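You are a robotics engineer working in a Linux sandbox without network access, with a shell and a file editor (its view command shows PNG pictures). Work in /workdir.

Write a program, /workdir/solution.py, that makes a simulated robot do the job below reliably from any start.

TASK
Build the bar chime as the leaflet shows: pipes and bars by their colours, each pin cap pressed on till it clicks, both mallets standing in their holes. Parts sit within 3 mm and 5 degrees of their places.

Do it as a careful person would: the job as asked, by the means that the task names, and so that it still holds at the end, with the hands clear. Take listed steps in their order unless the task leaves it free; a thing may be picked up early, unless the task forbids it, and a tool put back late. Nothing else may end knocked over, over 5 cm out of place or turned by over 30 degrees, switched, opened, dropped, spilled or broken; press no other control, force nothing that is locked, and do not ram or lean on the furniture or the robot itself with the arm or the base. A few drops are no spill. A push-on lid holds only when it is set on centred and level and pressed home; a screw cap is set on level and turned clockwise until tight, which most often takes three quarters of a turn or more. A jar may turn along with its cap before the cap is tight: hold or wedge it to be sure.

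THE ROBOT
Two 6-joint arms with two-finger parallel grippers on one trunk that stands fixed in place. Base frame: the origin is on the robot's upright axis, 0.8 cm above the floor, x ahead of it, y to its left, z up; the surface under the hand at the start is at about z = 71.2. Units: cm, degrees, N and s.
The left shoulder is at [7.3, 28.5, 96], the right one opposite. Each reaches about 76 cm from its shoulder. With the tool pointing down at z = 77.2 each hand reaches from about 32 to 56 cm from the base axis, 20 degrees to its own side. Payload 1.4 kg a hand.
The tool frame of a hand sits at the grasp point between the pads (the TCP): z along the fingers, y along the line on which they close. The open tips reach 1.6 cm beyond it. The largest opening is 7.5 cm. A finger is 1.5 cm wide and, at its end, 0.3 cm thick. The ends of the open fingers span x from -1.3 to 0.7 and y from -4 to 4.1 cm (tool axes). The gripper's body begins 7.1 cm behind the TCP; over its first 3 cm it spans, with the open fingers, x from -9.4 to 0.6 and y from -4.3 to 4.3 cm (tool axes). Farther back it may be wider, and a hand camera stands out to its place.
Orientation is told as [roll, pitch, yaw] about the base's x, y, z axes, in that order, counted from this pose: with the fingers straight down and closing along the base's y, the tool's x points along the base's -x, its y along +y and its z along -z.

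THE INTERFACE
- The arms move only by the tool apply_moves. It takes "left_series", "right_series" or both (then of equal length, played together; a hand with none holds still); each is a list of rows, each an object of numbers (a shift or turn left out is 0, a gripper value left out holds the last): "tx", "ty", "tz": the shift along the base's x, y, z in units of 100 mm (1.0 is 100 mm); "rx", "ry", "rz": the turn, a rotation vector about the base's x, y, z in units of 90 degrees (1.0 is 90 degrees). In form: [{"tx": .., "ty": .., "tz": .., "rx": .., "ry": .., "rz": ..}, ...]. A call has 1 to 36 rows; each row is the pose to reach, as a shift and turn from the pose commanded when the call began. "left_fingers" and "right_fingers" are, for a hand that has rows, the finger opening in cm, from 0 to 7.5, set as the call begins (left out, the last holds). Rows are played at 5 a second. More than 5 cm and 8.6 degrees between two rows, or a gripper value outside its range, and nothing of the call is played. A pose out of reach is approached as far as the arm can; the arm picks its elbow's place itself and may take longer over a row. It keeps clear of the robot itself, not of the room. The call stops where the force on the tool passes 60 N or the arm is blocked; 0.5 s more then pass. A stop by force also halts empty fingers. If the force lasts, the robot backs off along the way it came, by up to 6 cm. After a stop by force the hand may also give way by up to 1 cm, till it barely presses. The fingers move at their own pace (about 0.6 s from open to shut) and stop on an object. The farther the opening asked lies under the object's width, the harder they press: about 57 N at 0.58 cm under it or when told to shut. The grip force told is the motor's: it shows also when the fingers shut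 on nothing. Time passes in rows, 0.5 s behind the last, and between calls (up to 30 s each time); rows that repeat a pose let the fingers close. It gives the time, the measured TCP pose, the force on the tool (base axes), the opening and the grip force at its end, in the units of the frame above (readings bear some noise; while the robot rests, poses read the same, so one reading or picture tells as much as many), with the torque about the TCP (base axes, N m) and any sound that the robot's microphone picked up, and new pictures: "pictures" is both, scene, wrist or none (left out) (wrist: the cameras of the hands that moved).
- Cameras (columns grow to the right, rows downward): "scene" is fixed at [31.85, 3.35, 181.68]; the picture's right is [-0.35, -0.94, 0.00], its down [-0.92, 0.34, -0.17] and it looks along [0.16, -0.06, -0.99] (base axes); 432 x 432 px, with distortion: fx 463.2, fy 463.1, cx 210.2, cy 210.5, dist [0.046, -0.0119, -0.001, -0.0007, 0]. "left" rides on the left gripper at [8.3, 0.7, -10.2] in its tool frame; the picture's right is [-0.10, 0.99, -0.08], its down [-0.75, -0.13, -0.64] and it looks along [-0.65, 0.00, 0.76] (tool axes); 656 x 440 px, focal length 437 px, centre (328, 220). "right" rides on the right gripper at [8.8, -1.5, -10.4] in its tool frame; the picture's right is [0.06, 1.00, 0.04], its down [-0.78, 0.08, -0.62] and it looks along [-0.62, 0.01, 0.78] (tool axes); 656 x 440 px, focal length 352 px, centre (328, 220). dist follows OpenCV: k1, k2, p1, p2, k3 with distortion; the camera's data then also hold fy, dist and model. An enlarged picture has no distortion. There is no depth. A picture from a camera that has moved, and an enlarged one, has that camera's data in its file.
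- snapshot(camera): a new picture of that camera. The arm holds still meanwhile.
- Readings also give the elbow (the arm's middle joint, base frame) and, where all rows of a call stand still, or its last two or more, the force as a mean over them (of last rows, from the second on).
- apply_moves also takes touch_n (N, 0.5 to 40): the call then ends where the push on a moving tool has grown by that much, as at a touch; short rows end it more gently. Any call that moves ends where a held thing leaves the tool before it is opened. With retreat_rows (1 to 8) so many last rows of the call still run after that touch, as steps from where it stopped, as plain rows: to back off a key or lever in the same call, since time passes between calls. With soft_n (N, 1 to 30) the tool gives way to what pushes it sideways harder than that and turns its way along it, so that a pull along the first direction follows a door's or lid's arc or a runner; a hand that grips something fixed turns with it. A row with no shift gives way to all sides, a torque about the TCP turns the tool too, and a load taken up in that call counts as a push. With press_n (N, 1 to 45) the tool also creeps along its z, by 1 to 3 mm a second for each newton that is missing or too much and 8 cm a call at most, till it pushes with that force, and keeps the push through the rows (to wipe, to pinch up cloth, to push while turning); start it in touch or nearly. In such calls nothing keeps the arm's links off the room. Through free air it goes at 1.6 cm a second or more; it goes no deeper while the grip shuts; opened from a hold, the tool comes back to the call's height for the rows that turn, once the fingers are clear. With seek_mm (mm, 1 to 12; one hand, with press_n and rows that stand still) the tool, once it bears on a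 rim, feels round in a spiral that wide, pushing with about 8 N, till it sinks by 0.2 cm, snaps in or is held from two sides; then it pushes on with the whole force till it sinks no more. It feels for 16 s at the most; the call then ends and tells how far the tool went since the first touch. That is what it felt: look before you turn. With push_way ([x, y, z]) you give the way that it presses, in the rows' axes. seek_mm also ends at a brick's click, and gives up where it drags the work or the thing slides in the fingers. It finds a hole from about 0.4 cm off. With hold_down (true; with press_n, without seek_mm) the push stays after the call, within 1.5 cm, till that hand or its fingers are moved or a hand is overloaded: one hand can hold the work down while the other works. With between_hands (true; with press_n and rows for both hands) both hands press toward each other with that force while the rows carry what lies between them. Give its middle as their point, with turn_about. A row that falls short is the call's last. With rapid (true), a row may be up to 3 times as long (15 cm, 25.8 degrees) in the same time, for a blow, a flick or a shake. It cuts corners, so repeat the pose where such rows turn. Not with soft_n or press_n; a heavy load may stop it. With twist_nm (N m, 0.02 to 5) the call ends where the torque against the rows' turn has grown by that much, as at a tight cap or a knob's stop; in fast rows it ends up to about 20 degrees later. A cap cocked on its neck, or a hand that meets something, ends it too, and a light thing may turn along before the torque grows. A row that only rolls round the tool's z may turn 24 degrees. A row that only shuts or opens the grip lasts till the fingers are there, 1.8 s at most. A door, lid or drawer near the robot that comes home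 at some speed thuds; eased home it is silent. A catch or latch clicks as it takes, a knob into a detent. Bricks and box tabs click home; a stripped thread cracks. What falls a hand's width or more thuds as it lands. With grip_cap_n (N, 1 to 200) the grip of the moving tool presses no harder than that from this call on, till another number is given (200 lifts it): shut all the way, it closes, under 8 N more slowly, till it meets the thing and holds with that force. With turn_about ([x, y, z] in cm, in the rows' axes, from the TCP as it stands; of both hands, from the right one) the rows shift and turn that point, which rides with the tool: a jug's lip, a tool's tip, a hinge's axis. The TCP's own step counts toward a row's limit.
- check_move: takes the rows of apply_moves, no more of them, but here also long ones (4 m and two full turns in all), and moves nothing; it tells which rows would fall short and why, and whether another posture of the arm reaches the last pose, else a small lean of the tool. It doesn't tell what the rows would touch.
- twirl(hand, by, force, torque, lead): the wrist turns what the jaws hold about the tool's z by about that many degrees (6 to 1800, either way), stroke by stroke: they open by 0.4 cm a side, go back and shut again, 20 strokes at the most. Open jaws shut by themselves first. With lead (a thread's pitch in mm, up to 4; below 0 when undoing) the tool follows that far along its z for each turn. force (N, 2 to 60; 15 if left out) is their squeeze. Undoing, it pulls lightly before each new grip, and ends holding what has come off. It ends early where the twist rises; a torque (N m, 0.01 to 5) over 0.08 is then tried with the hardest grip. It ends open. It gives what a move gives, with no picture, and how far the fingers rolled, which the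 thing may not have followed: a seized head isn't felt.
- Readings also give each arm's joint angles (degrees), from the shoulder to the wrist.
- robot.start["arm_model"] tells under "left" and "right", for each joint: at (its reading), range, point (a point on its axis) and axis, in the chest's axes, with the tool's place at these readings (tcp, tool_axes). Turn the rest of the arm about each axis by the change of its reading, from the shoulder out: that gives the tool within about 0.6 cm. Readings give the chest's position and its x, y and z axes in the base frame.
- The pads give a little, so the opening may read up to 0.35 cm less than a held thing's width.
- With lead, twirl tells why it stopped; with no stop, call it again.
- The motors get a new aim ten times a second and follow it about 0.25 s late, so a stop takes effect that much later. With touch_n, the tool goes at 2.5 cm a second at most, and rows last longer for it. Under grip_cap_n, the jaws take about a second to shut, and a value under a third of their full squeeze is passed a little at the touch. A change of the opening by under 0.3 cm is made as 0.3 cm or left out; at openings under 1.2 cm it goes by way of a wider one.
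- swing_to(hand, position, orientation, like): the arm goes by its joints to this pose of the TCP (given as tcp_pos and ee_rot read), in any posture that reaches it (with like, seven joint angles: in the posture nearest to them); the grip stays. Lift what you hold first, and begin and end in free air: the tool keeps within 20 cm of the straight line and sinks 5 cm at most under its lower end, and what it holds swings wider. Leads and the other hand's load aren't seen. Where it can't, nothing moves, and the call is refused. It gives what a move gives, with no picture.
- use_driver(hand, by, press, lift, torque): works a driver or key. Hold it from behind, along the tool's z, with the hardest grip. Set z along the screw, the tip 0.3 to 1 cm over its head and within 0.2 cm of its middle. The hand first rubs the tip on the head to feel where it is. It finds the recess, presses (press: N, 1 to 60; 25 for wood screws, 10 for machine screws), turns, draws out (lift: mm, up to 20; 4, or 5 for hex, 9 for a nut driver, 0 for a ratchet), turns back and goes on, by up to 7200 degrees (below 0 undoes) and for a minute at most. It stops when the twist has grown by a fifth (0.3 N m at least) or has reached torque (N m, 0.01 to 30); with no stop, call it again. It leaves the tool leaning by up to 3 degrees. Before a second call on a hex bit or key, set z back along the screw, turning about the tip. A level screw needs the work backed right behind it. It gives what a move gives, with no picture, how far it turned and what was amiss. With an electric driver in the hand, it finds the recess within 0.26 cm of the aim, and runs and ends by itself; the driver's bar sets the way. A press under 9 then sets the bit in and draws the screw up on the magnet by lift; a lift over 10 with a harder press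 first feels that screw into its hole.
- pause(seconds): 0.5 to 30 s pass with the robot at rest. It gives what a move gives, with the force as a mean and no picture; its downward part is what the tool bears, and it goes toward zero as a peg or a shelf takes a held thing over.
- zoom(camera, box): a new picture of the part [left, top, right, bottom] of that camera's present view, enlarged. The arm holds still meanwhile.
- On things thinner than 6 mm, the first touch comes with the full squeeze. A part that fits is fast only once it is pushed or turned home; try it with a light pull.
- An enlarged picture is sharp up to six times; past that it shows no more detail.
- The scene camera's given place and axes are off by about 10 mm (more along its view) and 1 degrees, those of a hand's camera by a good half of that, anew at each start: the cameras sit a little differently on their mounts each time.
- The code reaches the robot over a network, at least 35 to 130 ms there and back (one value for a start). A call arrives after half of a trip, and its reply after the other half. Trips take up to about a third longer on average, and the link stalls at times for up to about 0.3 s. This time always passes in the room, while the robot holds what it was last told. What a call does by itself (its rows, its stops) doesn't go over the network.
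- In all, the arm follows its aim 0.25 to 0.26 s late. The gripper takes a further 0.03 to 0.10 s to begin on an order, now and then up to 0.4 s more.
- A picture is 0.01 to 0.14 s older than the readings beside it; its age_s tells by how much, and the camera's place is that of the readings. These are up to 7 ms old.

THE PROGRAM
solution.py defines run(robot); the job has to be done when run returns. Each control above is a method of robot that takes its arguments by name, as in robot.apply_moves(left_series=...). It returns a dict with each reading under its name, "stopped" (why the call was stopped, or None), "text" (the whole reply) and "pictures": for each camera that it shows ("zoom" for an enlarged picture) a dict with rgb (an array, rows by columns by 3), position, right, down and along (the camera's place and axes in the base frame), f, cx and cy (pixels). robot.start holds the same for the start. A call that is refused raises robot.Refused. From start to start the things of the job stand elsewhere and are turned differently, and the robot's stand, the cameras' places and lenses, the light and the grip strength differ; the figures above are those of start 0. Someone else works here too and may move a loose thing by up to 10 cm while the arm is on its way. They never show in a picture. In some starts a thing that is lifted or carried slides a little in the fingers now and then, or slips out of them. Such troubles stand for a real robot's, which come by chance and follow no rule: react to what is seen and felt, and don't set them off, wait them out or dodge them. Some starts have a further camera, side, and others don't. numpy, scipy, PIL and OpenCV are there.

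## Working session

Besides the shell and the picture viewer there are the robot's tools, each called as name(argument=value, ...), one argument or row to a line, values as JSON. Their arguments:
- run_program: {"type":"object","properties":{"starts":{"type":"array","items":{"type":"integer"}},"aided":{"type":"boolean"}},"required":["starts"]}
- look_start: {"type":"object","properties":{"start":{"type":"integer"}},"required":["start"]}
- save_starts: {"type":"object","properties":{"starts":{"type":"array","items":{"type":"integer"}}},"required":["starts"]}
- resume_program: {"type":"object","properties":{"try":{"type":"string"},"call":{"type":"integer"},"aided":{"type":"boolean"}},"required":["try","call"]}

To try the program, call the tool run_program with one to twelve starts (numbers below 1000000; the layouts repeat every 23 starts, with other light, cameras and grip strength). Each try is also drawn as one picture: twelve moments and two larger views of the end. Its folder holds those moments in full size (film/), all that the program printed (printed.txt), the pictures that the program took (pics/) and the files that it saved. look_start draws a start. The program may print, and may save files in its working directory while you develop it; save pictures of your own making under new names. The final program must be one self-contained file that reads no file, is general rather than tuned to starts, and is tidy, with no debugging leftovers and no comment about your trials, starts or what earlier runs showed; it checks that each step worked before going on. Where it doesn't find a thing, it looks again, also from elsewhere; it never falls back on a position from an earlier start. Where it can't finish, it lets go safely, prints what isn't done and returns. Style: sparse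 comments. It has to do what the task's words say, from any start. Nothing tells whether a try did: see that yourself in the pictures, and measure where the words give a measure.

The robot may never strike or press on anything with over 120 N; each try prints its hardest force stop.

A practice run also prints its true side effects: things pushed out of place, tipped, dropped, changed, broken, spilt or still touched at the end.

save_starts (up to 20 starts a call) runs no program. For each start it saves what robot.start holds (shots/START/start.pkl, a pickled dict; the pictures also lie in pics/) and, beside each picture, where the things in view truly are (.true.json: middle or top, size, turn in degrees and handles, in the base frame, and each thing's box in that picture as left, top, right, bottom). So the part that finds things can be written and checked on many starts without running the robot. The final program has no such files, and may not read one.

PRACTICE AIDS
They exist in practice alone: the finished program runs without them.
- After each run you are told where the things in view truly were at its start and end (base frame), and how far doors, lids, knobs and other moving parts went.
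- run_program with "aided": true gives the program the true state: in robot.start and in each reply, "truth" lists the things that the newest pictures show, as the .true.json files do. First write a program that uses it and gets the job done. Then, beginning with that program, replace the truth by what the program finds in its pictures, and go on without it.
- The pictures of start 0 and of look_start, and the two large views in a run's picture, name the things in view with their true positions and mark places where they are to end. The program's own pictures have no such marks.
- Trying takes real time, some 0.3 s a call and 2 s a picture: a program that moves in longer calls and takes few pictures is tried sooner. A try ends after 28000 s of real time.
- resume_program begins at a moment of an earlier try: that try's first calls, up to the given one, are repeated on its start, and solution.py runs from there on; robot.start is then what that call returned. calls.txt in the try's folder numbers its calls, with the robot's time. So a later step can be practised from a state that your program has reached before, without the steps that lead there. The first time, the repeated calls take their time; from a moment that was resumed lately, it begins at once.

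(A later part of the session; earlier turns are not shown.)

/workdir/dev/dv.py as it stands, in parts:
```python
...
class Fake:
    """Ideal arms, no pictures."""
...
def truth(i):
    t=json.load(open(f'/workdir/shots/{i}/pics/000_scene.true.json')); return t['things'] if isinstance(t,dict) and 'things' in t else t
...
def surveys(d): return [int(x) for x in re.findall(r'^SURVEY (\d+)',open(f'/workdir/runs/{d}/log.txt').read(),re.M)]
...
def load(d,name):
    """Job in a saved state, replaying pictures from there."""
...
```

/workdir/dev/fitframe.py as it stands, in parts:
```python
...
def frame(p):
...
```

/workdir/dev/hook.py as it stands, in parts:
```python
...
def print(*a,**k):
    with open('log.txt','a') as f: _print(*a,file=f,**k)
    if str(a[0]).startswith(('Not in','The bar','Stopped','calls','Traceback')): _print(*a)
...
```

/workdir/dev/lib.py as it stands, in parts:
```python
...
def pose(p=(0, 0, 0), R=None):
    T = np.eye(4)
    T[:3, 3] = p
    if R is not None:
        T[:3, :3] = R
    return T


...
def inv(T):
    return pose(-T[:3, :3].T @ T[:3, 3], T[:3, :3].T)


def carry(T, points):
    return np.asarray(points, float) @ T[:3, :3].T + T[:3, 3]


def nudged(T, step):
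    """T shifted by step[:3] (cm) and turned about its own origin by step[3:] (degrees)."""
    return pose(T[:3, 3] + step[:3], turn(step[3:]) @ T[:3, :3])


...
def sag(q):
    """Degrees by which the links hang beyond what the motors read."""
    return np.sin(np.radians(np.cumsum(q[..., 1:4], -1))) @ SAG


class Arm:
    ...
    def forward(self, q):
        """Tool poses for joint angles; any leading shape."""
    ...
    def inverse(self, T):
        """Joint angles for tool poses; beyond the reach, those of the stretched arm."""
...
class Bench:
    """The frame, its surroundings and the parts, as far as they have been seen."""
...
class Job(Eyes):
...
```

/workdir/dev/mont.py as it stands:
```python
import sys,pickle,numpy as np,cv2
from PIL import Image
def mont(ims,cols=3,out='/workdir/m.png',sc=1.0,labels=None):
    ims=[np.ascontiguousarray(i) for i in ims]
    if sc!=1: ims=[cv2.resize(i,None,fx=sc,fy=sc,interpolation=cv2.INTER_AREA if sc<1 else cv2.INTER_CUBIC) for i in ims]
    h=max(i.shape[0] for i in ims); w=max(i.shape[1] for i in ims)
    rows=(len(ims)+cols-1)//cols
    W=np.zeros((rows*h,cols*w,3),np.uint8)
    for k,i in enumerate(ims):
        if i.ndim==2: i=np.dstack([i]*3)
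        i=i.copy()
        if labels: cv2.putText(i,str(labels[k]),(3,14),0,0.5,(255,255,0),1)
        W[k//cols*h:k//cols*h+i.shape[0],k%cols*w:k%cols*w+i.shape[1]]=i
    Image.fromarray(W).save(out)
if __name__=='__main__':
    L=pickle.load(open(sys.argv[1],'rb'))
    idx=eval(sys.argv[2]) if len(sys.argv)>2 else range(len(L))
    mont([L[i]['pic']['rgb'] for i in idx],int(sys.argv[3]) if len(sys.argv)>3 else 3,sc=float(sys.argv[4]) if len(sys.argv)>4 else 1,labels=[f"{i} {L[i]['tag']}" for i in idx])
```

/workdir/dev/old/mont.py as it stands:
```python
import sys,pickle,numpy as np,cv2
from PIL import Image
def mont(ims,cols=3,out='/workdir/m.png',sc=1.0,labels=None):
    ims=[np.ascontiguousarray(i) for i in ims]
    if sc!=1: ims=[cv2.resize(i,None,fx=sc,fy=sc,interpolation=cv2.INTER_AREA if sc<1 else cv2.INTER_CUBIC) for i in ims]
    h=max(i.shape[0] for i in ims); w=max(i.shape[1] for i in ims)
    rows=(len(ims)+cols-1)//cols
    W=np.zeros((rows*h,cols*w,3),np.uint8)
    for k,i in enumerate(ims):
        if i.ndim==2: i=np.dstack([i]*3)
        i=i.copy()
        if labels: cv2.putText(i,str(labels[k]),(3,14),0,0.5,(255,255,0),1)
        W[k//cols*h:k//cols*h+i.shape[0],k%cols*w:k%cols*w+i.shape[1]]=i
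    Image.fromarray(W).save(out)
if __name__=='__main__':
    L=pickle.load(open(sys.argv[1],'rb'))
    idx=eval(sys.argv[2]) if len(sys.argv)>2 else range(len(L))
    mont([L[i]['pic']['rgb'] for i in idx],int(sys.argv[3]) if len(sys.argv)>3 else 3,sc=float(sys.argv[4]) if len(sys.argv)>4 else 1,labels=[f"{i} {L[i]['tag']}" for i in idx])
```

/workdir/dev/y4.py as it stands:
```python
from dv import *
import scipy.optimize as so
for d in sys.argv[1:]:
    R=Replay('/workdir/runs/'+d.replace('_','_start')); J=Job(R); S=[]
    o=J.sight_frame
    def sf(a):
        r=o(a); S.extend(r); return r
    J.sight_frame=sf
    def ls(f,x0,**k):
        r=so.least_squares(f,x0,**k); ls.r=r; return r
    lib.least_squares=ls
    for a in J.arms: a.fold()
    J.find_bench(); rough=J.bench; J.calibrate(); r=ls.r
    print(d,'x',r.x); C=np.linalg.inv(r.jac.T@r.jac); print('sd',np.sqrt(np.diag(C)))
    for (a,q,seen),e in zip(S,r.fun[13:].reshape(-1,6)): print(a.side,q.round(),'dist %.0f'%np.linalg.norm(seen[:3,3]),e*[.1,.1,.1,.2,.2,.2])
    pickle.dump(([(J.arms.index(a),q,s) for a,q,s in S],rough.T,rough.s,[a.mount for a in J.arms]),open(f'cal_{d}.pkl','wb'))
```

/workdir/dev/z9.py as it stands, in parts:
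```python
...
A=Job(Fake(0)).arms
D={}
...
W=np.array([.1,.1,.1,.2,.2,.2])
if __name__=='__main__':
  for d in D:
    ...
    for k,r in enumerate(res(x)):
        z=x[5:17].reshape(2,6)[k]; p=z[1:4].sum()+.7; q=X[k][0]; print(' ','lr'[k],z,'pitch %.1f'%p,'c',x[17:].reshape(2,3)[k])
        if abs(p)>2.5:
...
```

```bash
cd /workdir/dev; python - <<'E'
from dv import *
print(truth(17)[:2])
for d in ['042_start16','042_start17','039_start98','039_start99','040_start100','039_start103','040_start120']:
    i=int(d.split('start')[1]); S=pickle.load(open(f'/workdir/runs/{d}/st_{surveys(d)[0]}.pkl','rb'))
    B=Bench(S['F'],S['s']); P=[];Q=[]
    for t in truth(i):
        n=t['name']
        for p,v in zip(B.parts,S['parts']):
            if p.name==n and v[0] is not None and p.colour is not None: P.append(carry(v[0],(p.high+p.low)/2)); Q.append(t['centre'])
    P=np.array(P);Q=np.array(Q)
    x=least_squares(lambda x:(carry(nudged(S['F'],np.r_[x[:3],0,0,x[3]]),carry(inv(S['F']),P)*(1+x[4]))-Q).ravel(),np.zeros(5),loss='soft_l1',f_scale=.2)
    print(d,len(P),'true-mine',x.x,'rms',x.fun.std().round(2))
E
```

```text
[{'name': 'red collared pipe', 'centre': [41.9, -11.8, 77.7], 'size': [2.8, 2.6, 7.2], 'yaw': 16.0, 'tilt': 0, 'foot_top_z': [74.1, 81.2], 'box': [135, 209, 149, 221]}, {'name': 'red tone bar', 'centre': [33.0, 34.0, 75.4], 'size': [2.4, 18.6, 0.7], 'yaw': -76.0, 'tilt': 0, 'foot_top_z': [75.0, 75.7], 'box': [279, 103, 325, 168]}]Traceback (most recent call last):
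  File "<stdin>", line 11, in <module>
    return func(*args, **kwargs)
    vector_fun = VectorFunction(
        fun_wrapped,
    ...<6 lines>...
        workers=workers
    )
    self._update_fun()
    ~~~~~~~~~~~~~~~~^^
    self.f = self.fun_wrapped(xp_copy(self.x))
             ~~~~~~~~~~~~~~~~^^^^^^^^^^^^^^^^^
    return np.atleast_1d(self.fun(x))
                         ~~~~~~~~^^^
    return self.f(x, *self.args, **self.kwargs)
           ~~~~~~^^^^^^^^^^^^^^^^^^^^^^^^^^^^^^
  File "<stdin>", line 11, in <lambda>
  File "/workdir/dev/lib.py", line 53, in carry
    return np.asarray(points, float) @ T[:3, :3].T + T[:3, 3]
           ~~~~~~~~~~~~~~~~~~~~~~~~~~^~~~~~~~~~~~~
ValueError: matmul: Input operand 1 has a mismatch in its core dimension 0, with gufunc signature (n?,k),(k,m?)->(n?,m?) (size 3 is different from 0)
```

```bash
cd /workdir/dev; cat > a4.py <<'E'
from dv import *
O={}
for d in ['042_start16','042_start17','039_start98','039_start99','040_start100','039_start103','040_start120']:
    i=int(d.split('start')[1]); S=pickle.load(open(f'/workdir/runs/{d}/st_{surveys(d)[0]}.pkl','rb'))
    B=Bench(S['F'],S['s']); P=[];Q=[]
    for t in truth(i):
        n=t['name'].split()
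        for p,v in zip(B.parts,S['parts']):
            if p.name.split()[0]==n[0] and p.name.split()[-1]==n[-1] and v[0] is not None and p.colour is not None: P.append(carry(v[0],(p.high+p.low)/2)); Q.append(t['centre'])
    P=np.array(P);Q=np.array(Q)
    x=least_squares(lambda x:(carry(nudged(S['F'],np.r_[x[:3],0,0,x[3]]),carry(inv(S['F']),P)*(1+x[4]))-Q).ravel(),np.zeros(5),loss='soft_l1',f_scale=.2)
    print(d,len(P),'true-mine',x.x,'%.4f'%x.x[4],'rms',x.fun.std().round(2)); O[d]=x.x
pickle.dump(O,open('a4.pkl','wb'))
E
python a4.py
```

```text
042_start16 12 true-mine [ 0.79  1.53  0.04  2.15 -0.  ] -0.0017 rms 0.04
042_start17 12 true-mine [ 1.36  1.74 -0.04  2.15 -0.  ] -0.0045 rms 0.04
039_start98 12 true-mine [ 2.2  -1.5   0.12 -2.4  -0.  ] -0.0005 rms 0.02
039_start99 12 true-mine [ 0.71  0.65  0.28  1.16 -0.  ] -0.0011 rms 0.03
040_start100 12 true-mine [-0.54 -1.36  0.15 -1.62 -0.  ] -0.0011 rms 0.05
039_start103 12 true-mine [ 0.78  0.46 -0.01  0.38 -0.  ] -0.0001 rms 0.02
040_start120 12 true-mine [ 1.03  0.17 -0.08  0.03 -0.  ] -0.0013 rms 0.03
```

```bash
cd /workdir/dev; cat > a5.py <<'E'
from dv import *
from z9 import D,A,W
O=pickle.load(open('a4.pkl','rb')); ABS={}
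for d in D:
    F0,M,X=D[d]; x=O[d]; frame=nudged(F0,np.r_[x[:3],0,0,x[3]])
    f=f'cal_{d.replace("start","")}.pkl'; C=pickle.load(open(f,'rb')) if os.path.exists(f) else None
    S=pickle.load(open(f'/workdir/runs/{d}/st_{surveys(d)[0]}.pkl','rb'))
    for k,(q,seen) in enumerate(X):
        s=seen.copy(); s[:,:3,3]*=1+x[4]; cal=np.zeros(len(q),bool)
        if C:
            c=[r for r in C[0] if r[0]==k]; s2=np.array([r[2] for r in c]); s2[:,:3,3]*=S['s']*(1+x[4])/C[2]
            q=np.vstack([q,[r[1] for r in c]]); s=np.vstack([s,s2]); cal=np.r_[cal,[True]*len(c)]
        ABS[d,k]=(q,np.array([frame@inv(M[k]@t) for t in s]),cal)
def errs(T,U): return np.c_[T[:,:3,3]-U[:,:3,3],Rotation.from_matrix(T[:,:3,:3]@U[:,:3,:3].transpose(0,2,1)).as_rotvec(degrees=True)]
if __name__=='__main__':
  pickle.dump(ABS,open('abs.pkl','wb'))
  for (d,k),(q,T,cal) in ABS.items():
    a=A[k]; res=lambda z:errs(T,a.forward(q+z+sag(q)))
    z=least_squares(lambda z:np.r_[(res(z)/W*[.02,1,1,1,1,1]).ravel(),z/5],np.zeros(6),loss='soft_l1',f_scale=2).x; r=res(z)
    print(d,'lr'[k],z,'pitch %.1f'%(z[1:4].sum()+.7),'res mean',r.mean(0),'sd',r.std(0),'true-read',errs(T,a.forward(q)).mean(0))
    if d[-2:] in sys.argv[1:]:
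        for i in np.argsort(q[:,2]): print('     ','C' if cal[i] else ' ',q[i].round(),a.forward(q[i])[:3,3].round(),'res',r[i].round(1),'raw',errs(T,a.forward(q))[i].round(1))
E
python a5.py 17
```

```text
039_start103 l [-0.69 -0.69 -0.07  1.14 -1.16  1.87] pitch 1.1 res mean [ 0.6   0.04 -0.   -0.07  0.02 -0.05] sd [0.1  0.09 0.09 0.16 0.16 0.09] true-read [-0.01  0.13 -0.15 -1.6   1.72  1.8 ]
039_start103 r [ 0.61 -0.36 -0.28  3.3   2.29  2.61] pitch 3.4 res mean [ 1.35  0.01  0.   -0.06  0.02 -0.01] sd [0.06 0.09 0.12 0.14 0.16 0.22] true-read [ 0.08 -0.66 -1.08 -2.54  4.14 -2.45]
039_start98 l [-1.05 -0.5   0.22  4.43 -2.77 -3.19] pitch 4.9 res mean [ 2.06  0.   -0.   -0.01  0.   -0.  ] sd [0.13 0.06 0.07 0.2  0.14 0.07] true-read [-0.14  0.24 -0.43 -1.62  5.12 -2.6 ]
039_start98 r [ 0.17 -0.43 -1.07  0.17  0.66 -1.62] pitch -0.6 res mean [-0.14  0.06  0.   -0.07 -0.03 -0.05] sd [0.12 0.13 0.15 0.15 0.21 0.15] true-read [ 0.01 -0.03  0.22 -0.86 -1.5   0.8 ]
039_start99 l [ 0.53 -0.78 -0.11  1.06  1.19 -0.57] pitch 0.9 res mean [ 0.6  -0.    0.    0.02 -0.02  0.01] sd [0.03 0.05 0.03 0.24 0.11 0.07] true-read [-0.03 -0.02 -0.02  1.31  1.18 -0.79]
039_start99 r [-1.14 -0.26  0.07  4.75 -2.64 -2.5 ] pitch 5.3 res mean [ 1.88 -0.01 -0.02  0.02  0.01  0.04] sd [0.17 0.07 0.18 0.16 0.11 0.17] true-read [ 0.42 -1.18 -1.4  -2.21  4.12  2.27]
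040_start100 l [-0.9  -0.39 -0.84  0.88 -2.05 -0.77] pitch 0.3 res mean [ 0.15  0.04 -0.01 -0.07  0.02 -0.06] sd [0.08 0.07 0.09 0.2  0.29 0.12] true-read [-0.01  0.18  0.13 -1.23  0.64 -0.59]
040_start100 r [-0.33 -0.55 -1.24 -2.28  0.08  2.82] pitch -3.4 res mean [-1.45 -0.03 -0.    0.05  0.02  0.04] sd [0.11 0.08 0.04 0.18 0.22 0.17] true-read [-0.52  0.14  0.72  1.79 -1.36 -2.46]
040_start120 l [-1.17 -0.24 -0.4   2.62 -1.9   2.69] pitch 2.7 res mean [ 1.06  0.06 -0.   -0.05  0.05 -0.06] sd [0.09 0.11 0.09 0.16 0.24 0.09] true-read [-0.04  0.27 -0.52 -2.43  4.03  2.16]
040_start120 r [-0.4  -0.46 -0.4   2.97 -0.47 -0.87] pitch 2.8 res mean [ 1.18 -0.02  0.    0.03  0.    0.01] sd [0.07 0.08 0.04 0.22 0.19 0.16] true-read [ 0.23 -0.75 -0.69 -1.39  2.72  0.5 ]
042_start16 l [ 0.27 -0.68 -0.54  0.07  0.7   0.07] pitch -0.5 res mean [ 0.03 -0.02 -0.    0.02 -0.06  0.05] sd [0.08 0.05 0.06 0.19 0.16 0.13] true-read [-0.03  0.01  0.13  0.6  -0.26  0.08]
042_start16 r [-0.64 -0.46  0.05  5.2  -1.32  2.24] pitch 5.5 res mean [ 2.16 -0.09  0.    0.12  0.11  0.11] sd [0.27 0.14 0.06 0.19 0.28 0.17] true-read [ 0.16 -0.82 -0.99  0.04  6.45 -1.65]
042_start17 l [-0.21 -0.54 -0.2   1.73 -0.22  0.21] pitch 1.7 res mean [ 0.84  0.01 -0.    0.   -0.02  0.  ] sd [0.06 0.07 0.09 0.2  0.15 0.12] true-read [ 0.08  0.11 -0.17 -0.1   1.79  0.33]
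        [ 23.  52.  51.  60. 101.  35.] [54. 11. 88.] res [ 0.8  0.   0.  -0.2 -0.1  0. ] raw [ 0.   0.5 -0.3  0.4  2.1  0.4]
        [13. 49. 58. 63. 95. 27.] [52. 19. 88.] res [ 0.8  0.  -0.  -0.  -0.   0.1] raw [-0.   0.3 -0.2  0.2  2.1  0.5]
        [26. 47. 59. 62. 90. -0.] [48.  9. 89.] res [ 0.8 -0.  -0.1  0.3  0.1 -0. ] raw [ 0.   0.4 -0.2  1.   2.1  0.4]
      C [ 16.  38.  60.  81.  91. 112.] [49. 14. 95.] res [ 0.7 -0.  -0.   0.  -0.2 -0. ] raw [-0.   0.3 -0.1  0.3  1.7  0.4]
        [33. 46. 62. 46. 91.  0.] [50.  2. 89.] res [ 0.8 -0.1  0.   0.4  0.  -0.2] raw [ 0.   0.5 -0.4  1.4  2.1  0.2]
        [18. 43. 66. 69. 90.  2.] [46. 17. 89.] res [ 0.9  0.   0.  -0.2  0.2  0.2] raw [0.1 0.4 0.1 0.2 2.1 0.6]
        [20. 44. 66. 60. 96. 33.] [49. 14. 88.] res [ 0.8 -0.  -0.   0.  -0.1 -0. ] raw [ 0.   0.4 -0.1  0.5  1.9  0.3]
        [ 9. 43. 68. 58. 94. 22.] [51. 23. 88.] res [ 0.9 -0.1  0.1 -0.1  0.   0. ] raw [-0.   0.2 -0.1 -0.   2.2  0.4]
      C [  -6.   35.   74.   76.   61. -103.] [47. 30. 91.] res [ 0.9  0.   0.1  0.3 -0.3  0.1] raw [ 0.1  0.   0.1 -0.1  1.6  0.6]
        [14. 38. 75. 65. 90. -3.] [44. 21. 89.] res [ 0.9 -0.1 -0.   0.  -0.2  0.1] raw [0.1 0.2 0.1 0.2 1.8 0.5]
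        [ 17.  32.  89.  26.  64. -37.] [52. 11. 89.] res [ 0.8 -0.   0.1  0.3 -0.2  0. ] raw [-0.1  0.4 -0.4  0.7  2.2  0.3]
      C [ 21.   9.  92.  63.  86. -15.] [38. 18. 99.] res [ 0.8 -0.1 -0.1  0.1 -0.2 -0.1] raw [-0.1  0.2 -0.2  0.6  1.8  0.2]
        [10. 23. 94. 36. 88. -6.] [49. 22. 91.] res [ 0.9 -0.   0.  -0.  -0.1  0. ] raw [-0.1  0.2 -0.3  0.1  2.1  0.3]
      C [ 57.  18. 103.  61. 133.  94.] [31.  6. 91.] res [ 0.7  0.1 -0.2  0.1  0.2  0.2] raw [ 0.4  0.8 -0.2  1.3  1.2  0.5]
        [  9.  20. 104.  21.  68. -30.] [50. 19. 91.] res [ 0.8 -0.   0.1  0.2 -0.2 -0. ] raw [-0.1  0.2 -0.4  0.3  2.1  0.2]
        [ 24.  19. 108.  20.  94.   6.] [46. 13. 89.] res [ 0.9  0.   0.1 -0.1  0.4 -0.1] raw [ 0.   0.5 -0.3  0.5  2.5  0.2]
        [-31. -25. 123.  70.  51. -73.] [ 27.  34. 100.] res [ 0.8  0.   0.1 -0.1  0.1  0.1] raw [ 0.  -0.4 -0.  -1.2  1.5  0.4]
        [-17. -30. 126.  61.  54. -56.] [ 28.  30. 100.] res [0.8 0.1 0.1 0.1 0.  0.2] raw [-0.  -0.2 -0.1 -0.8  1.8  0.4]
      C [-45.  -9. 126.  65.  48. -93.] [27. 40. 94.] res [ 0.9 -0.1  0.  -0.1 -0.  -0. ] raw [ 0.3 -0.6  0.1 -1.4  1.   0.4]
        [-45. -23. 129.  74.  41. -92.] [25. 35. 98.] res [ 0.8  0.1 -0.2 -0.4 -0.1 -0.2] raw [ 0.3 -0.5 -0.1 -1.7  0.9  0.1]
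        [-32. -32. 134.  62.  43. -71.] [26. 31. 98.] res [ 0.9  0.1 -0.2 -0.4 -0.1  0.1] raw [ 0.2 -0.3 -0.3 -1.5  1.4  0.3]
        [-32. -31. 134.  62.  43. -72.] [26. 31. 98.] res [ 0.9  0.1 -0.2 -0.4 -0.   0. ] raw [ 0.3 -0.3 -0.3 -1.6  1.4  0.3]
        [-18. -37. 137.  50.  59. -44.] [27. 31. 97.] res [ 0.9  0.1  0.1 -0.1 -0.1  0.1] raw [ 0.  -0.2 -0.2 -0.9  1.7  0.4]
        [-33. -30. 138.  58.  43. -74.] [26. 32. 96.] res [ 0.9 -0.   0.  -0.1  0.2 -0.3] raw [ 0.2 -0.5 -0.  -1.3  1.5 -0. ]
      C [ -3. -12. 138.  23.  58. -42.] [35. 25. 91.] res [ 0.8 -0.1  0.   0.2 -0.  -0.1] raw [-0.  -0.1 -0.2 -0.2  2.   0.2]
        [-17. -36. 142.  45.  48. -52.] [28. 28. 96.] res [0.9 0.1 0.1 0.1 0.2 0.1] raw [ 0.1 -0.2 -0.1 -0.7  2.   0.4]
      C [ 42. -22. 146.  16. 110.  23.] [29. 14. 91.] res [ 0.8  0.  -0.2  0.1  0.  -0.2] raw [ 0.2  0.6 -0.6  1.2  1.6  0.1]
042_start17 r [ 1.35 -0.34  0.74  6.97  1.92 -0.89] pitch 8.1 res mean [ 2.88  0.04 -0.01 -0.1   0.06 -0.12] sd [0.74 0.09 0.11 0.21 0.31 0.3 ] true-read [ 0.03 -1.   -2.   -5.27  6.04  0.95]
      C [ 34.  47.  48.  70.  83. -25.] [46. -3. 94.] res [ 1.5  0.1  0.  -0.1  0.2  0.1] raw [-1.6 -1.5 -0.9 -6.7  6.   1.9]
        [ 32.  54.  51.  41.  68. -36.] [54.  4. 89.] res [ 1.3  0.2  0.1 -0.4  0.2  0.3] raw [-1.9 -1.  -2.2 -6.7  6.3  1.4]
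        [38. 52. 51. 46. 98. 24.] [52.  4. 90.] res [ 1.6  0.1 -0.2 -0.2  0.6  0.3] raw [-1.6 -1.5 -2.1 -7.5  6.4  1.6]
        [41. 49. 55. 42. 87. -1.] [49.  8. 90.] res [ 2.   0.1  0.1 -0.3  0.6  0.2] raw [-1.1 -1.7 -2.  -7.7  5.8  1.3]
        [ 43.  50.  58.  36. 103.  27.] [50.  8. 90.] res [ 2.2  0.1 -0.  -0.1  0.4  0.2] raw [-0.8 -1.8 -2.2 -7.8  5.5  1.2]
        [ 34.  51.  58.  29.  65. -31.] [53.  8. 90.] res [ 1.8  0.1  0.1 -0.4  0.1  0.1] raw [-1.3 -1.1 -2.5 -6.9  5.9  0.9]
        [44. 51. 59. 17. 78. -9.] [50. 16. 92.] res [ 2.2  0.   0.1 -0.3  0.1  0.2] raw [-0.5 -1.4 -3.1 -7.9  5.1  0.7]
        [38. 45. 62. 39. 92. 10.] [50.  4. 91.] res [ 2.3 -0.   0.   0.2 -0.1  0.1] raw [-0.9 -1.7 -2.  -6.9  5.6  1.3]
        [45. 46. 63. 30. 89.  3.] [47. 12. 91.] res [ 2.7 -0.   0.1 -0.2  0.1  0.1] raw [-0.2 -1.9 -2.4 -8.   4.9  1. ]
      C [ 66.  35.  77.  55. 131.  73.] [32.  8. 91.] res [ 3.3  0.1 -0.1 -0.4  0.4 -1. ] raw [ 1.5 -2.7 -0.7 -9.5  2.3  0.7]
      C [ -4.  29.  80.  68.  47. -87.] [ 47. -25.  95.] res [ 2.7  0.2  0.1 -0.2 -0.2  0. ] raw [-0.7  0.8 -0.7 -1.7  7.6  2.1]
      C [43. 15. 95. 39. 88. -4.] [37. -1. 96.] res [ 3.5 -0.  -0.1  0.  -0.1 -0.2] raw [ 0.7 -2.2 -1.7 -7.4  4.7  1.1]
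        [ 16.  10. 109.  21.  49. -44.] [ 45. -10.  97.] res [ 3.6 -0.1  0.1 -0.1 -0.4 -0.2] raw [ 0.5 -0.6 -2.2 -4.3  6.8  0.5]
        [ -9. -11. 112.  61.  40. -77.] [ 35. -25. 102.] res [ 3.4 -0.1 -0.1 -0.  -0.3 -0.3] raw [ 0.3  0.5 -1.5 -0.9  7.5  1.2]
        [ 11.   1. 114.  28.  46. -50.] [ 42. -14.  98.] res [ 3.5 -0.1  0.1 -0.1 -0.4 -0.3] raw [ 0.5 -0.4 -2.1 -3.6  7.   0.5]
        [  4.  -7. 115.  41.  44. -59.] [ 38. -18. 101.] res [ 3.5 -0.1  0.  -0.  -0.4 -0.3] raw [ 0.4 -0.1 -1.9 -2.6  7.2  0.7]
        [ 26. -22. 121.  36.  65. -27.] [ 32. -12. 103.] res [ 3.3  0.1  0.   0.2 -0.2 -0.1] raw [ 0.5 -1.2 -2.4 -5.3  6.2  0.7]
        [-36. -18. 125.  73.  40. -99.] [ 28. -34.  98.] res [ 3.2  0.1 -0.1 -0.1 -0.1 -0.3] raw [ 0.5  1.9 -0.8  2.5  6.9  1.7]
      C [  5.  -9. 126.  33.  56. -46.] [ 36. -21.  95.] res [ 3.5  0.2 -0.1  0.  -0.3 -0.1] raw [ 0.1 -0.1 -1.8 -2.8  7.3  1.1]
        [-11. -32. 131.  54.  43. -63.] [ 29. -25. 100.] res [ 3.6 -0.   0.  -0.3  0.3 -0.5] raw [ 0.5  0.5 -1.7 -0.8  8.1  0.6]
      C [ 60. -19. 136.  25. 114.  28.] [25. -7. 94.] res [ 3.3  0.1 -0.3  0.1  0.5  0.2] raw [ 1.6 -2.8 -2.1 -8.5  3.   1.2]
        [ 20. -44. 139.  36.  58. -29.] [ 26. -16. 101.] res [ 3.5 -0.   0.   0.4  0.3 -0.4] raw [ 1.  -1.  -2.6 -4.1  7.1  0.1]
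        [ 30. -29. 142.  14.  66. -20.] [ 29. -10.  98.] res [ 3.4  0.  -0.1  0.2 -0.1 -0.2] raw [ 0.9 -1.4 -2.9 -5.6  5.9  0.3]
        [ 50. -35. 142.  15.  88.   1.] [25. -7. 99.] res [ 3.5 -0.  -0.1 -0.1  0.4 -0.4] raw [ 1.7 -2.1 -3.1 -7.8  4.4 -0.1]
        [  7. -40. 143.  28.  58. -29.] [ 30. -20.  99.] res [ 3.3  0.   0.1 -0.3 -0.3 -0.4] raw [ 0.5 -0.4 -2.5 -3.3  7.4  0.1]
```

```bash
cd /workdir/dev; cat > a6.py <<'E'
from dv import *
A=Job(Fake(0)).arms; ABS=pickle.load(open('abs.pkl','rb')); W=np.array([.1,.1,.1,.2,.2,.2])
def errs(T,U): return np.c_[T[:,:3,3]-U[:,:3,3],Rotation.from_matrix(T[:,:3,:3]@U[:,:3,:3].transpose(0,2,1)).as_rotvec(degrees=True)]
def lin(a,q): return (a.inverse(pose((.01,0,0))@a.forward(q))-q)/.01
def m_shift(a,q,x): return pose((x[6],0,0))@a.forward(q+x[:6]+sag(q))
def m_lin(L,order=np.inf):
    def f(a,q,x):
        d=lin(a,q)*x[6]; d*=np.minimum(1,L/(np.linalg.norm(d,order,axis=1,keepdims=True)+1e-9)); return a.forward(q+x[:6]+sag(q)+d)
    return f
def m_pure(L,k):
    def f(a,q,x):
        d=lin(a,q)[:,2]*x[6]; s=np.minimum(1,L/(np.abs(d)+1e-9)); c=x[6]*s*(1+k*np.radians(d*s)/np.tan(np.radians(q[:,2]-13.8)/2)/4)
        T=a.forward(q+x[:6]+sag(q)); T[:,0,3]+=c; return T
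    return f
def fit(m,key,sel=None):
    q,T,cal=ABS[key]; a=A[key[1]]; res=lambda x:errs(T,m(a,q,x))
    r=least_squares(lambda x:np.r_[(res(x)/W).ravel(),x/5],np.zeros(7)+.01,loss='soft_l1',f_scale=2); return r.x,res(r.x),r.cost
if __name__=='__main__':
  for name,m in [('shift',m_shift),('lin',m_lin(99))]+[(f'max{L}',m_lin(L)) for L in (9,10,11.5,13)]+[(f'norm{L}',m_lin(L,2)) for L in (12,14)]+[(f'pure{L},{k}',m_pure(L,k)) for L,k in ((10,0),(11.5,1),(13,2))]:
    R=[fit(m,key) for key in ABS]; print('%-10s'%name,round(sum(r[2] for r in R)),[round(r[2]) for r in R],R[-1][0],R[-1][1].std(0))
E
python a6.py
```

```text
shift      904 [32, 39, 31, 66, 19, 52, 40, 35, 41, 33, 38, 119, 43, 316] [ 1.43 -0.26  0.63  7.04  1.98 -0.84  3.22] [0.73 0.09 0.12 0.21 0.34 0.31]
lin        832 [32, 41, 29, 66, 19, 47, 39, 37, 39, 33, 38, 88, 44, 278] [ 1.53 -0.19  0.08  7.55  2.27 -0.96  3.25] [0.55 0.15 0.15 0.29 0.28 0.3 ]
max9       634 [32, 41, 25, 66, 19, 47, 39, 37, 39, 33, 38, 68, 44, 103] [ 1.31 -0.12  0.14  7.4   2.12 -1.1   3.39] [0.1  0.11 0.13 0.27 0.28 0.28]
max10      641 [32, 41, 25, 66, 19, 47, 39, 37, 39, 33, 38, 68, 44, 111] [ 1.42 -0.25  0.26  7.45  2.16 -1.03  3.44] [0.11 0.11 0.13 0.27 0.29 0.29]
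max11.5    696 [32, 41, 29, 66, 19, 47, 39, 37, 39, 33, 38, 82, 44, 148] [ 1.55 -0.42  0.42  7.51  2.22 -0.94  3.55] [0.17 0.12 0.14 0.28 0.3  0.29]
max13      750 [32, 41, 29, 66, 19, 47, 39, 37, 39, 33, 38, 88, 44, 196] [ 1.6  -0.42  0.38  7.54  2.26 -0.91  3.53] [0.29 0.12 0.14 0.29 0.3  0.3 ]
norm12     645 [32, 41, 25, 66, 19, 47, 39, 37, 39, 33, 38, 66, 44, 117] [ 1.35 -0.12  0.11  7.44  2.13 -1.07  3.36] [0.16 0.11 0.13 0.25 0.28 0.28]
norm14     681 [32, 41, 29, 66, 19, 47, 39, 37, 39, 33, 38, 79, 44, 135] [ 1.53 -0.38  0.38  7.5   2.21 -0.95  3.54] [0.15 0.11 0.14 0.28 0.3  0.29]
pure10,0   663 [32, 39, 27, 66, 19, 52, 40, 35, 41, 33, 38, 87, 43, 111] [ 1.47 -0.48  0.89  7.01  1.96 -0.8   3.54] [0.12 0.09 0.11 0.21 0.34 0.31]
pure11.5,1 655 [33, 39, 25, 66, 19, 50, 40, 32, 40, 30, 38, 83, 43, 116] [ 1.48 -0.49  0.91  7.02  1.96 -0.79  3.61] [0.13 0.09 0.11 0.21 0.34 0.31]
pure13,2   652 [34, 41, 26, 66, 20, 48, 40, 33, 41, 31, 38, 81, 43, 110] [ 1.38 -0.35  0.75  6.99  1.93 -0.87  3.56] [0.14 0.09 0.11 0.21 0.32 0.3 ]
```

```bash
cd /workdir/dev; cat > a7.py <<'E'
from a6 import *
def m2(L,w=0):
    def f(a,q,x):
        d=lin(a,q+w*x[:6])*x[6]; d*=np.minimum(1,L/(np.abs(d).max(1,keepdims=True)+1e-9)); return a.forward(q+x[:6]+sag(q)+d)
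    return f
if __name__=='__main__':
  for name,m in [(f'max{L},{w}',m2(L,w)) for w in (0,1) for L in (7,8,8.6,9.2)]:
    R=[fit(m,key) for key in ABS]; print('%-10s'%name,round(sum(r[2] for r in R)),[round(r[2]) for r in R],R[-1][0],R[-1][1].std(0))
  for w in (0,1):
    for key in ABS:
        x,r,c=fit(m2(8.6,w),key); print(key,x,'pitch %.1f'%(x[1:4].sum()+.7),'c-.42p %.2f'%(x[6]-.42*(x[1:4].sum()+.7)),r.std(0))
E
python a7.py
```

```text
max7,0     750 [32, 41, 40, 66, 19, 46, 39, 42, 39, 33, 38, 102, 44, 166] [ 1.07  0.37 -0.4   7.4   2.03 -1.26  3.11] [0.19 0.14 0.2  0.24 0.26 0.27]
max8,0     667 [32, 41, 30, 66, 19, 47, 39, 37, 39, 33, 38, 80, 44, 119] [ 1.19  0.1  -0.1   7.38  2.07 -1.18  3.25] [0.13 0.12 0.15 0.26 0.27 0.27]
max8.6,0   641 [32, 41, 27, 66, 19, 47, 39, 37, 39, 33, 38, 71, 44, 106] [ 1.26 -0.03  0.04  7.39  2.1  -1.13  3.33] [0.1  0.11 0.13 0.27 0.27 0.28]
max9.2,0   633 [32, 41, 25, 66, 19, 47, 39, 37, 39, 33, 38, 67, 44, 104] [ 1.33 -0.16  0.18  7.41  2.13 -1.08  3.41] [0.1  0.11 0.13 0.27 0.28 0.28]
max7,1     773 [33, 41, 38, 66, 20, 49, 40, 41, 42, 33, 38, 117, 45, 170] [ 1.15  0.41 -0.37  7.28  1.92 -1.06  3.06] [0.19 0.1  0.23 0.18 0.3  0.29]
max8,1     701 [33, 41, 28, 66, 20, 51, 40, 36, 42, 33, 38, 95, 45, 132] [ 1.29  0.18 -0.14  7.3   1.95 -0.96  3.17] [0.13 0.09 0.19 0.18 0.32 0.3 ]
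max8.6,1   682 [33, 41, 25, 66, 20, 51, 40, 36, 42, 33, 38, 87, 45, 126] [ 1.36  0.1  -0.08  7.34  1.98 -0.9   3.22] [0.11 0.1  0.18 0.18 0.34 0.3 ]
max9.2,1   679 [33, 41, 23, 66, 20, 51, 40, 36, 42, 33, 38, 83, 45, 128] [ 1.45 -0.    0.01  7.38  2.   -0.84  3.28] [0.11 0.11 0.17 0.18 0.36 0.31]
('039_start103', 0) [-0.67 -0.73 -0.01  1.1  -1.17  1.9   0.61] pitch 1.1 c-.42p 0.17 [0.1  0.09 0.08 0.16 0.16 0.1 ]
('039_start103', 1) [ 0.62 -0.33 -0.38  3.37  2.35  2.57  1.36] pitch 3.4 c-.42p -0.05 [0.06 0.09 0.13 0.13 0.16 0.23]
('039_start98', 0) [-1.01 -0.19 -0.4   4.73 -2.77 -3.15  2.  ] pitch 4.8 c-.42p -0.03 [0.05 0.06 0.08 0.23 0.14 0.08]
('039_start98', 1) [ 0.14 -0.42 -1.05  0.13  0.63 -1.64 -0.15] pitch -0.6 c-.42p 0.12 [0.12 0.13 0.15 0.15 0.21 0.15]
('039_start99', 0) [ 0.52 -0.83 -0.04  1.03  1.19 -0.57  0.63] pitch 0.9 c-.42p 0.27 [0.03 0.05 0.03 0.25 0.11 0.07]
('039_start99', 1) [-0.96 -0.2  -0.11  4.94 -2.39 -2.51  1.94] pitch 5.3 c-.42p -0.30 [0.13 0.07 0.18 0.15 0.1  0.16]
('040_start100', 0) [-0.88 -0.38 -0.85  0.89 -2.05 -0.76  0.15] pitch 0.4 c-.42p 0.00 [0.08 0.07 0.09 0.2  0.28 0.12]
('040_start100', 1) [-0.29 -0.52 -1.36 -2.19  0.11  2.83 -1.42] pitch -3.4 c-.42p -0.01 [0.1  0.1  0.04 0.22 0.22 0.17]
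('040_start120', 0) [-1.13 -0.25 -0.43  2.66 -1.88  2.72  1.07] pitch 2.7 c-.42p -0.06 [0.08 0.11 0.09 0.17 0.23 0.09]
('040_start120', 1) [-0.35 -0.44 -0.48  3.04 -0.41 -0.85  1.23] pitch 2.8 c-.42p 0.05 [0.05 0.09 0.04 0.24 0.18 0.17]
('042_start16', 0) [ 0.27 -0.69 -0.53  0.06  0.71  0.07  0.03] pitch -0.5 c-.42p 0.22 [0.08 0.05 0.06 0.19 0.16 0.13]
('042_start16', 1) [-0.64 -0.24 -0.41  5.42 -1.27  2.2   2.25] pitch 5.5 c-.42p -0.05 [0.1  0.15 0.06 0.16 0.24 0.14]
('042_start17', 0) [-0.2  -0.55 -0.22  1.74 -0.22  0.22  0.85] pitch 1.7 c-.42p 0.15 [0.05 0.07 0.09 0.21 0.15 0.12]
('042_start17', 1) [ 1.26 -0.03  0.04  7.39  2.1  -1.13  3.33] pitch 8.1 c-.42p -0.08 [0.1  0.11 0.13 0.27 0.27 0.28]
('039_start103', 0) [-0.68 -0.72 -0.04  1.12 -1.16  1.89  0.61] pitch 1.1 c-.42p 0.16 [0.1  0.09 0.08 0.16 0.16 0.09]
('039_start103', 1) [ 0.63 -0.3  -0.44  3.41  2.32  2.6   1.34] pitch 3.4 c-.42p -0.07 [0.06 0.09 0.13 0.13 0.15 0.23]
('039_start98', 0) [-1.05 -0.18 -0.44  4.76 -2.77 -3.19  1.98] pitch 4.8 c-.42p -0.05 [0.04 0.06 0.08 0.21 0.14 0.07]
('039_start98', 1) [ 0.14 -0.43 -1.04  0.13  0.63 -1.64 -0.15] pitch -0.6 c-.42p 0.12 [0.12 0.13 0.15 0.15 0.21 0.15]
('039_start99', 0) [ 0.53 -0.83 -0.06  1.06  1.19 -0.57  0.63] pitch 0.9 c-.42p 0.27 [0.03 0.05 0.04 0.25 0.11 0.07]
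('039_start99', 1) [-1.01 -0.18 -0.13  4.85 -2.52 -2.43  1.89] pitch 5.2 c-.42p -0.31 [0.14 0.08 0.18 0.15 0.09 0.16]
('040_start100', 0) [-0.89 -0.37 -0.86  0.89 -2.05 -0.77  0.14] pitch 0.4 c-.42p -0.01 [0.08 0.07 0.09 0.2  0.29 0.12]
('040_start100', 1) [-0.24 -0.55 -1.27 -2.27  0.12  2.9  -1.4 ] pitch -3.4 c-.42p 0.02 [0.09 0.11 0.05 0.16 0.22 0.17]
('040_start120', 0) [-1.15 -0.24 -0.45  2.66 -1.89  2.7   1.06] pitch 2.7 c-.42p -0.07 [0.08 0.11 0.09 0.16 0.24 0.09]
('040_start120', 1) [-0.35 -0.45 -0.49  3.04 -0.43 -0.84  1.21] pitch 2.8 c-.42p 0.04 [0.05 0.09 0.04 0.22 0.19 0.16]
('042_start16', 0) [ 0.27 -0.68 -0.53  0.06  0.71  0.07  0.03] pitch -0.5 c-.42p 0.22 [0.08 0.05 0.06 0.19 0.16 0.13]
('042_start16', 1) [-0.63 -0.25 -0.37  5.33 -1.29  2.24  2.21] pitch 5.4 c-.42p -0.06 [0.09 0.16 0.07 0.17 0.29 0.16]
('042_start17', 0) [-0.2  -0.54 -0.24  1.76 -0.21  0.22  0.84] pitch 1.7 c-.42p 0.14 [0.05 0.07 0.09 0.2  0.15 0.12]
('042_start17', 1) [ 1.36  0.1  -0.08  7.34  1.98 -0.9   3.22] pitch 8.1 c-.42p -0.17 [0.11 0.1  0.18 0.18 0.34 0.3 ]
```

```bash
cd /workdir/dev; (timeout 550 python y4.py 039_98 039_99 039_103 > /tmp/y4a.txt 2>&1 &) ; timeout 550 python y4.py 040_100 040_120 > /tmp/y4b.txt 2>&1; sleep 45; ls cal_0*; tail -3 /tmp/y4a.txt /tmp/y4b.txt; grep -n "leeway\|\.joints(\|\.zero\|\.inverse(" ../src/*.py
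```

```text
cal_028_23.pkl
cal_028_25.pkl
cal_028_27.pkl
cal_028_28.pkl
cal_028_30.pkl
cal_028_32.pkl
cal_032_29.pkl
cal_032_31.pkl
cal_032_33.pkl
cal_032_34.pkl
cal_032_47.pkl
cal_032_49.pkl
cal_039_103.pkl
cal_039_98.pkl
cal_039_99.pkl
cal_040_100.pkl
cal_040_120.pkl
cal_042_16.pkl
cal_042_17.pkl
../src/1_vis.py:312:    depth, owner = np.full(len(rays), np.inf), np.zeros(len(rays), np.int64)
../src/1_vis.py:376:        self.found, self.weight = pixels, np.zeros(len(pixels))
../src/1_vis.py:420:        along = np.einsum("pnc,nc->pn", self.view.slope(np.zeros(2), cells, shrink)[y, x], self.expected_slopes())
../src/1_vis.py:429:            return np.zeros(2), 0.0
../src/1_vis.py:433:        score = np.zeros((2 * n + 1, 2 * n + 1), np.float32)
../src/1_vis.py:443:        field, score = np.pad(field, n), np.zeros((2 * n + 1, 2 * n + 1))
../src/2_kit.py:64:    above = View(dict(rgb=np.zeros((1, 1, 3)), position=(0, 0, 500), right=(1, 0, 0), down=(0, -1, 0),
../src/3_arm.py:71:        self.zero, self.clicked = np.zeros(6), False
../src/3_arm.py:95:        T = np.zeros(q.shape[:-1] + (4, 4))
../src/3_arm.py:119:        q = self.inverse(T) - self.zero
../src/3_arm.py:122:    def leeway(self, T):
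../src/3_arm.py:124:        q = self.joints(T)
../src/3_arm.py:128:        q = self.inverse(read)
../src/3_arm.py:129:        return self.forward(q + self.zero + sag(q))
../src/3_arm.py:146:        q = np.radians(self.inverse(T))[..., None]
../src/3_arm.py:193:        return self.rows(np.linspace(self.joints(A), self.joints(B), 30), pace)
../src/3_arm.py:197:        return self.rows(self.joints(np.array([nudged(A, k * offset(B, A)) for k in np.linspace(0, 1, 12)])), pace)
../src/3_arm.py:201:        return list(self.forward([self.joints(T) + (-1) ** (k // 2) * (1 - (k // 2) / 6) * size * SHAKE
../src/3_arm.py:230:        q = self.joints(T)
../src/3_arm.py:237:        shift = (self.forward(self.pushing(T, point, 1)[0]) - self.forward(self.joints(T))) @ [*point, 1]
../src/3_arm.py:251:        above = above if self.leeway(above) > 0 else self.T
../src/3_arm.py:252:        folded = self.forward([min(self.inverse(above)[0], 30), *FOLDED])
../src/4_bench.py:259:        merits = np.zeros((len(parts), len(parts) * len(spots)))
../src/5_plan.py:36:        poses = poses[:max(np.argmax(np.r_[arm.leeway(poses) < 0.5, True]), 1)]
../src/5_plan.py:45:        first, last = arm.inverse(np.array(ends))
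../src/5_plan.py:47:        lifted = arm.inverse(np.array([raised(T, h) for T in bases for h in (0, 3, 6, 10, 15, 21)]))
../src/5_plan.py:53:        stops = stops[arm.leeway(stops) > 0.5]
../src/5_plan.py:55:        q, places = arm.inverse(stops), stops[:, :3, 3]
../src/5_plan.py:102:        poses = poses[arm.leeway(poses) > 5]
../src/5_plan.py:130:            if min(arm.leeway(T), arm.leeway(raised(T, RISE))) > 2:
../src/5_plan.py:131:                found.append((np.abs(arm.pushing(T, TIP, 1) - arm.joints(T)).sum(), arm, T))
../src/5_plan.py:166:            leeway = np.minimum(arm.leeway(tools), arm.leeway(pose(shifts[-1]) @ tools))
../src/5_plan.py:167:            q = arm.joints(tools)
../src/5_plan.py:168:            cost = (np.maximum(9 - leeway, 0) / 6) ** 2 + ((q[..., 4] - 90) / 70) ** 2 + (q[..., 5] / 120) ** 2
../src/5_plan.py:170:            cost[(leeway < 1) | (tools[..., 2, 2] > 0.1)] = np.inf
../src/6_eyes.py:71:        way = arm.forward(np.linspace(arm.inverse(arm.T), arm.inverse(T), 8))
../src/6_eyes.py:112:        postures = arm.inverse(poses) * [1.5, 1, 1, 1, 1, 0.7]
../src/6_eyes.py:117:            k = min(chosen, key=lambda k: np.abs(arm.inverse(poses[k]) - arm.inverse(arm.T)).max())
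../src/6_eyes.py:134:                sightings.append((arm, arm.inverse(read), inv(view.T) @ bench.T))
../src/6_eyes.py:155:        x = least_squares(errors, np.zeros(17), loss="soft_l1", f_scale=2).x
../src/6_eyes.py:156:        self.arms[0].zero, self.arms[1].zero = x[5:].reshape(2, 6)
../src/6_eyes.py:202:            self.reach(arm, poses[np.argmax(merit - np.abs(arm.inverse(poses)[:, 5]) / 300)], 7.5)tail: option used in invalid context -- 3
```

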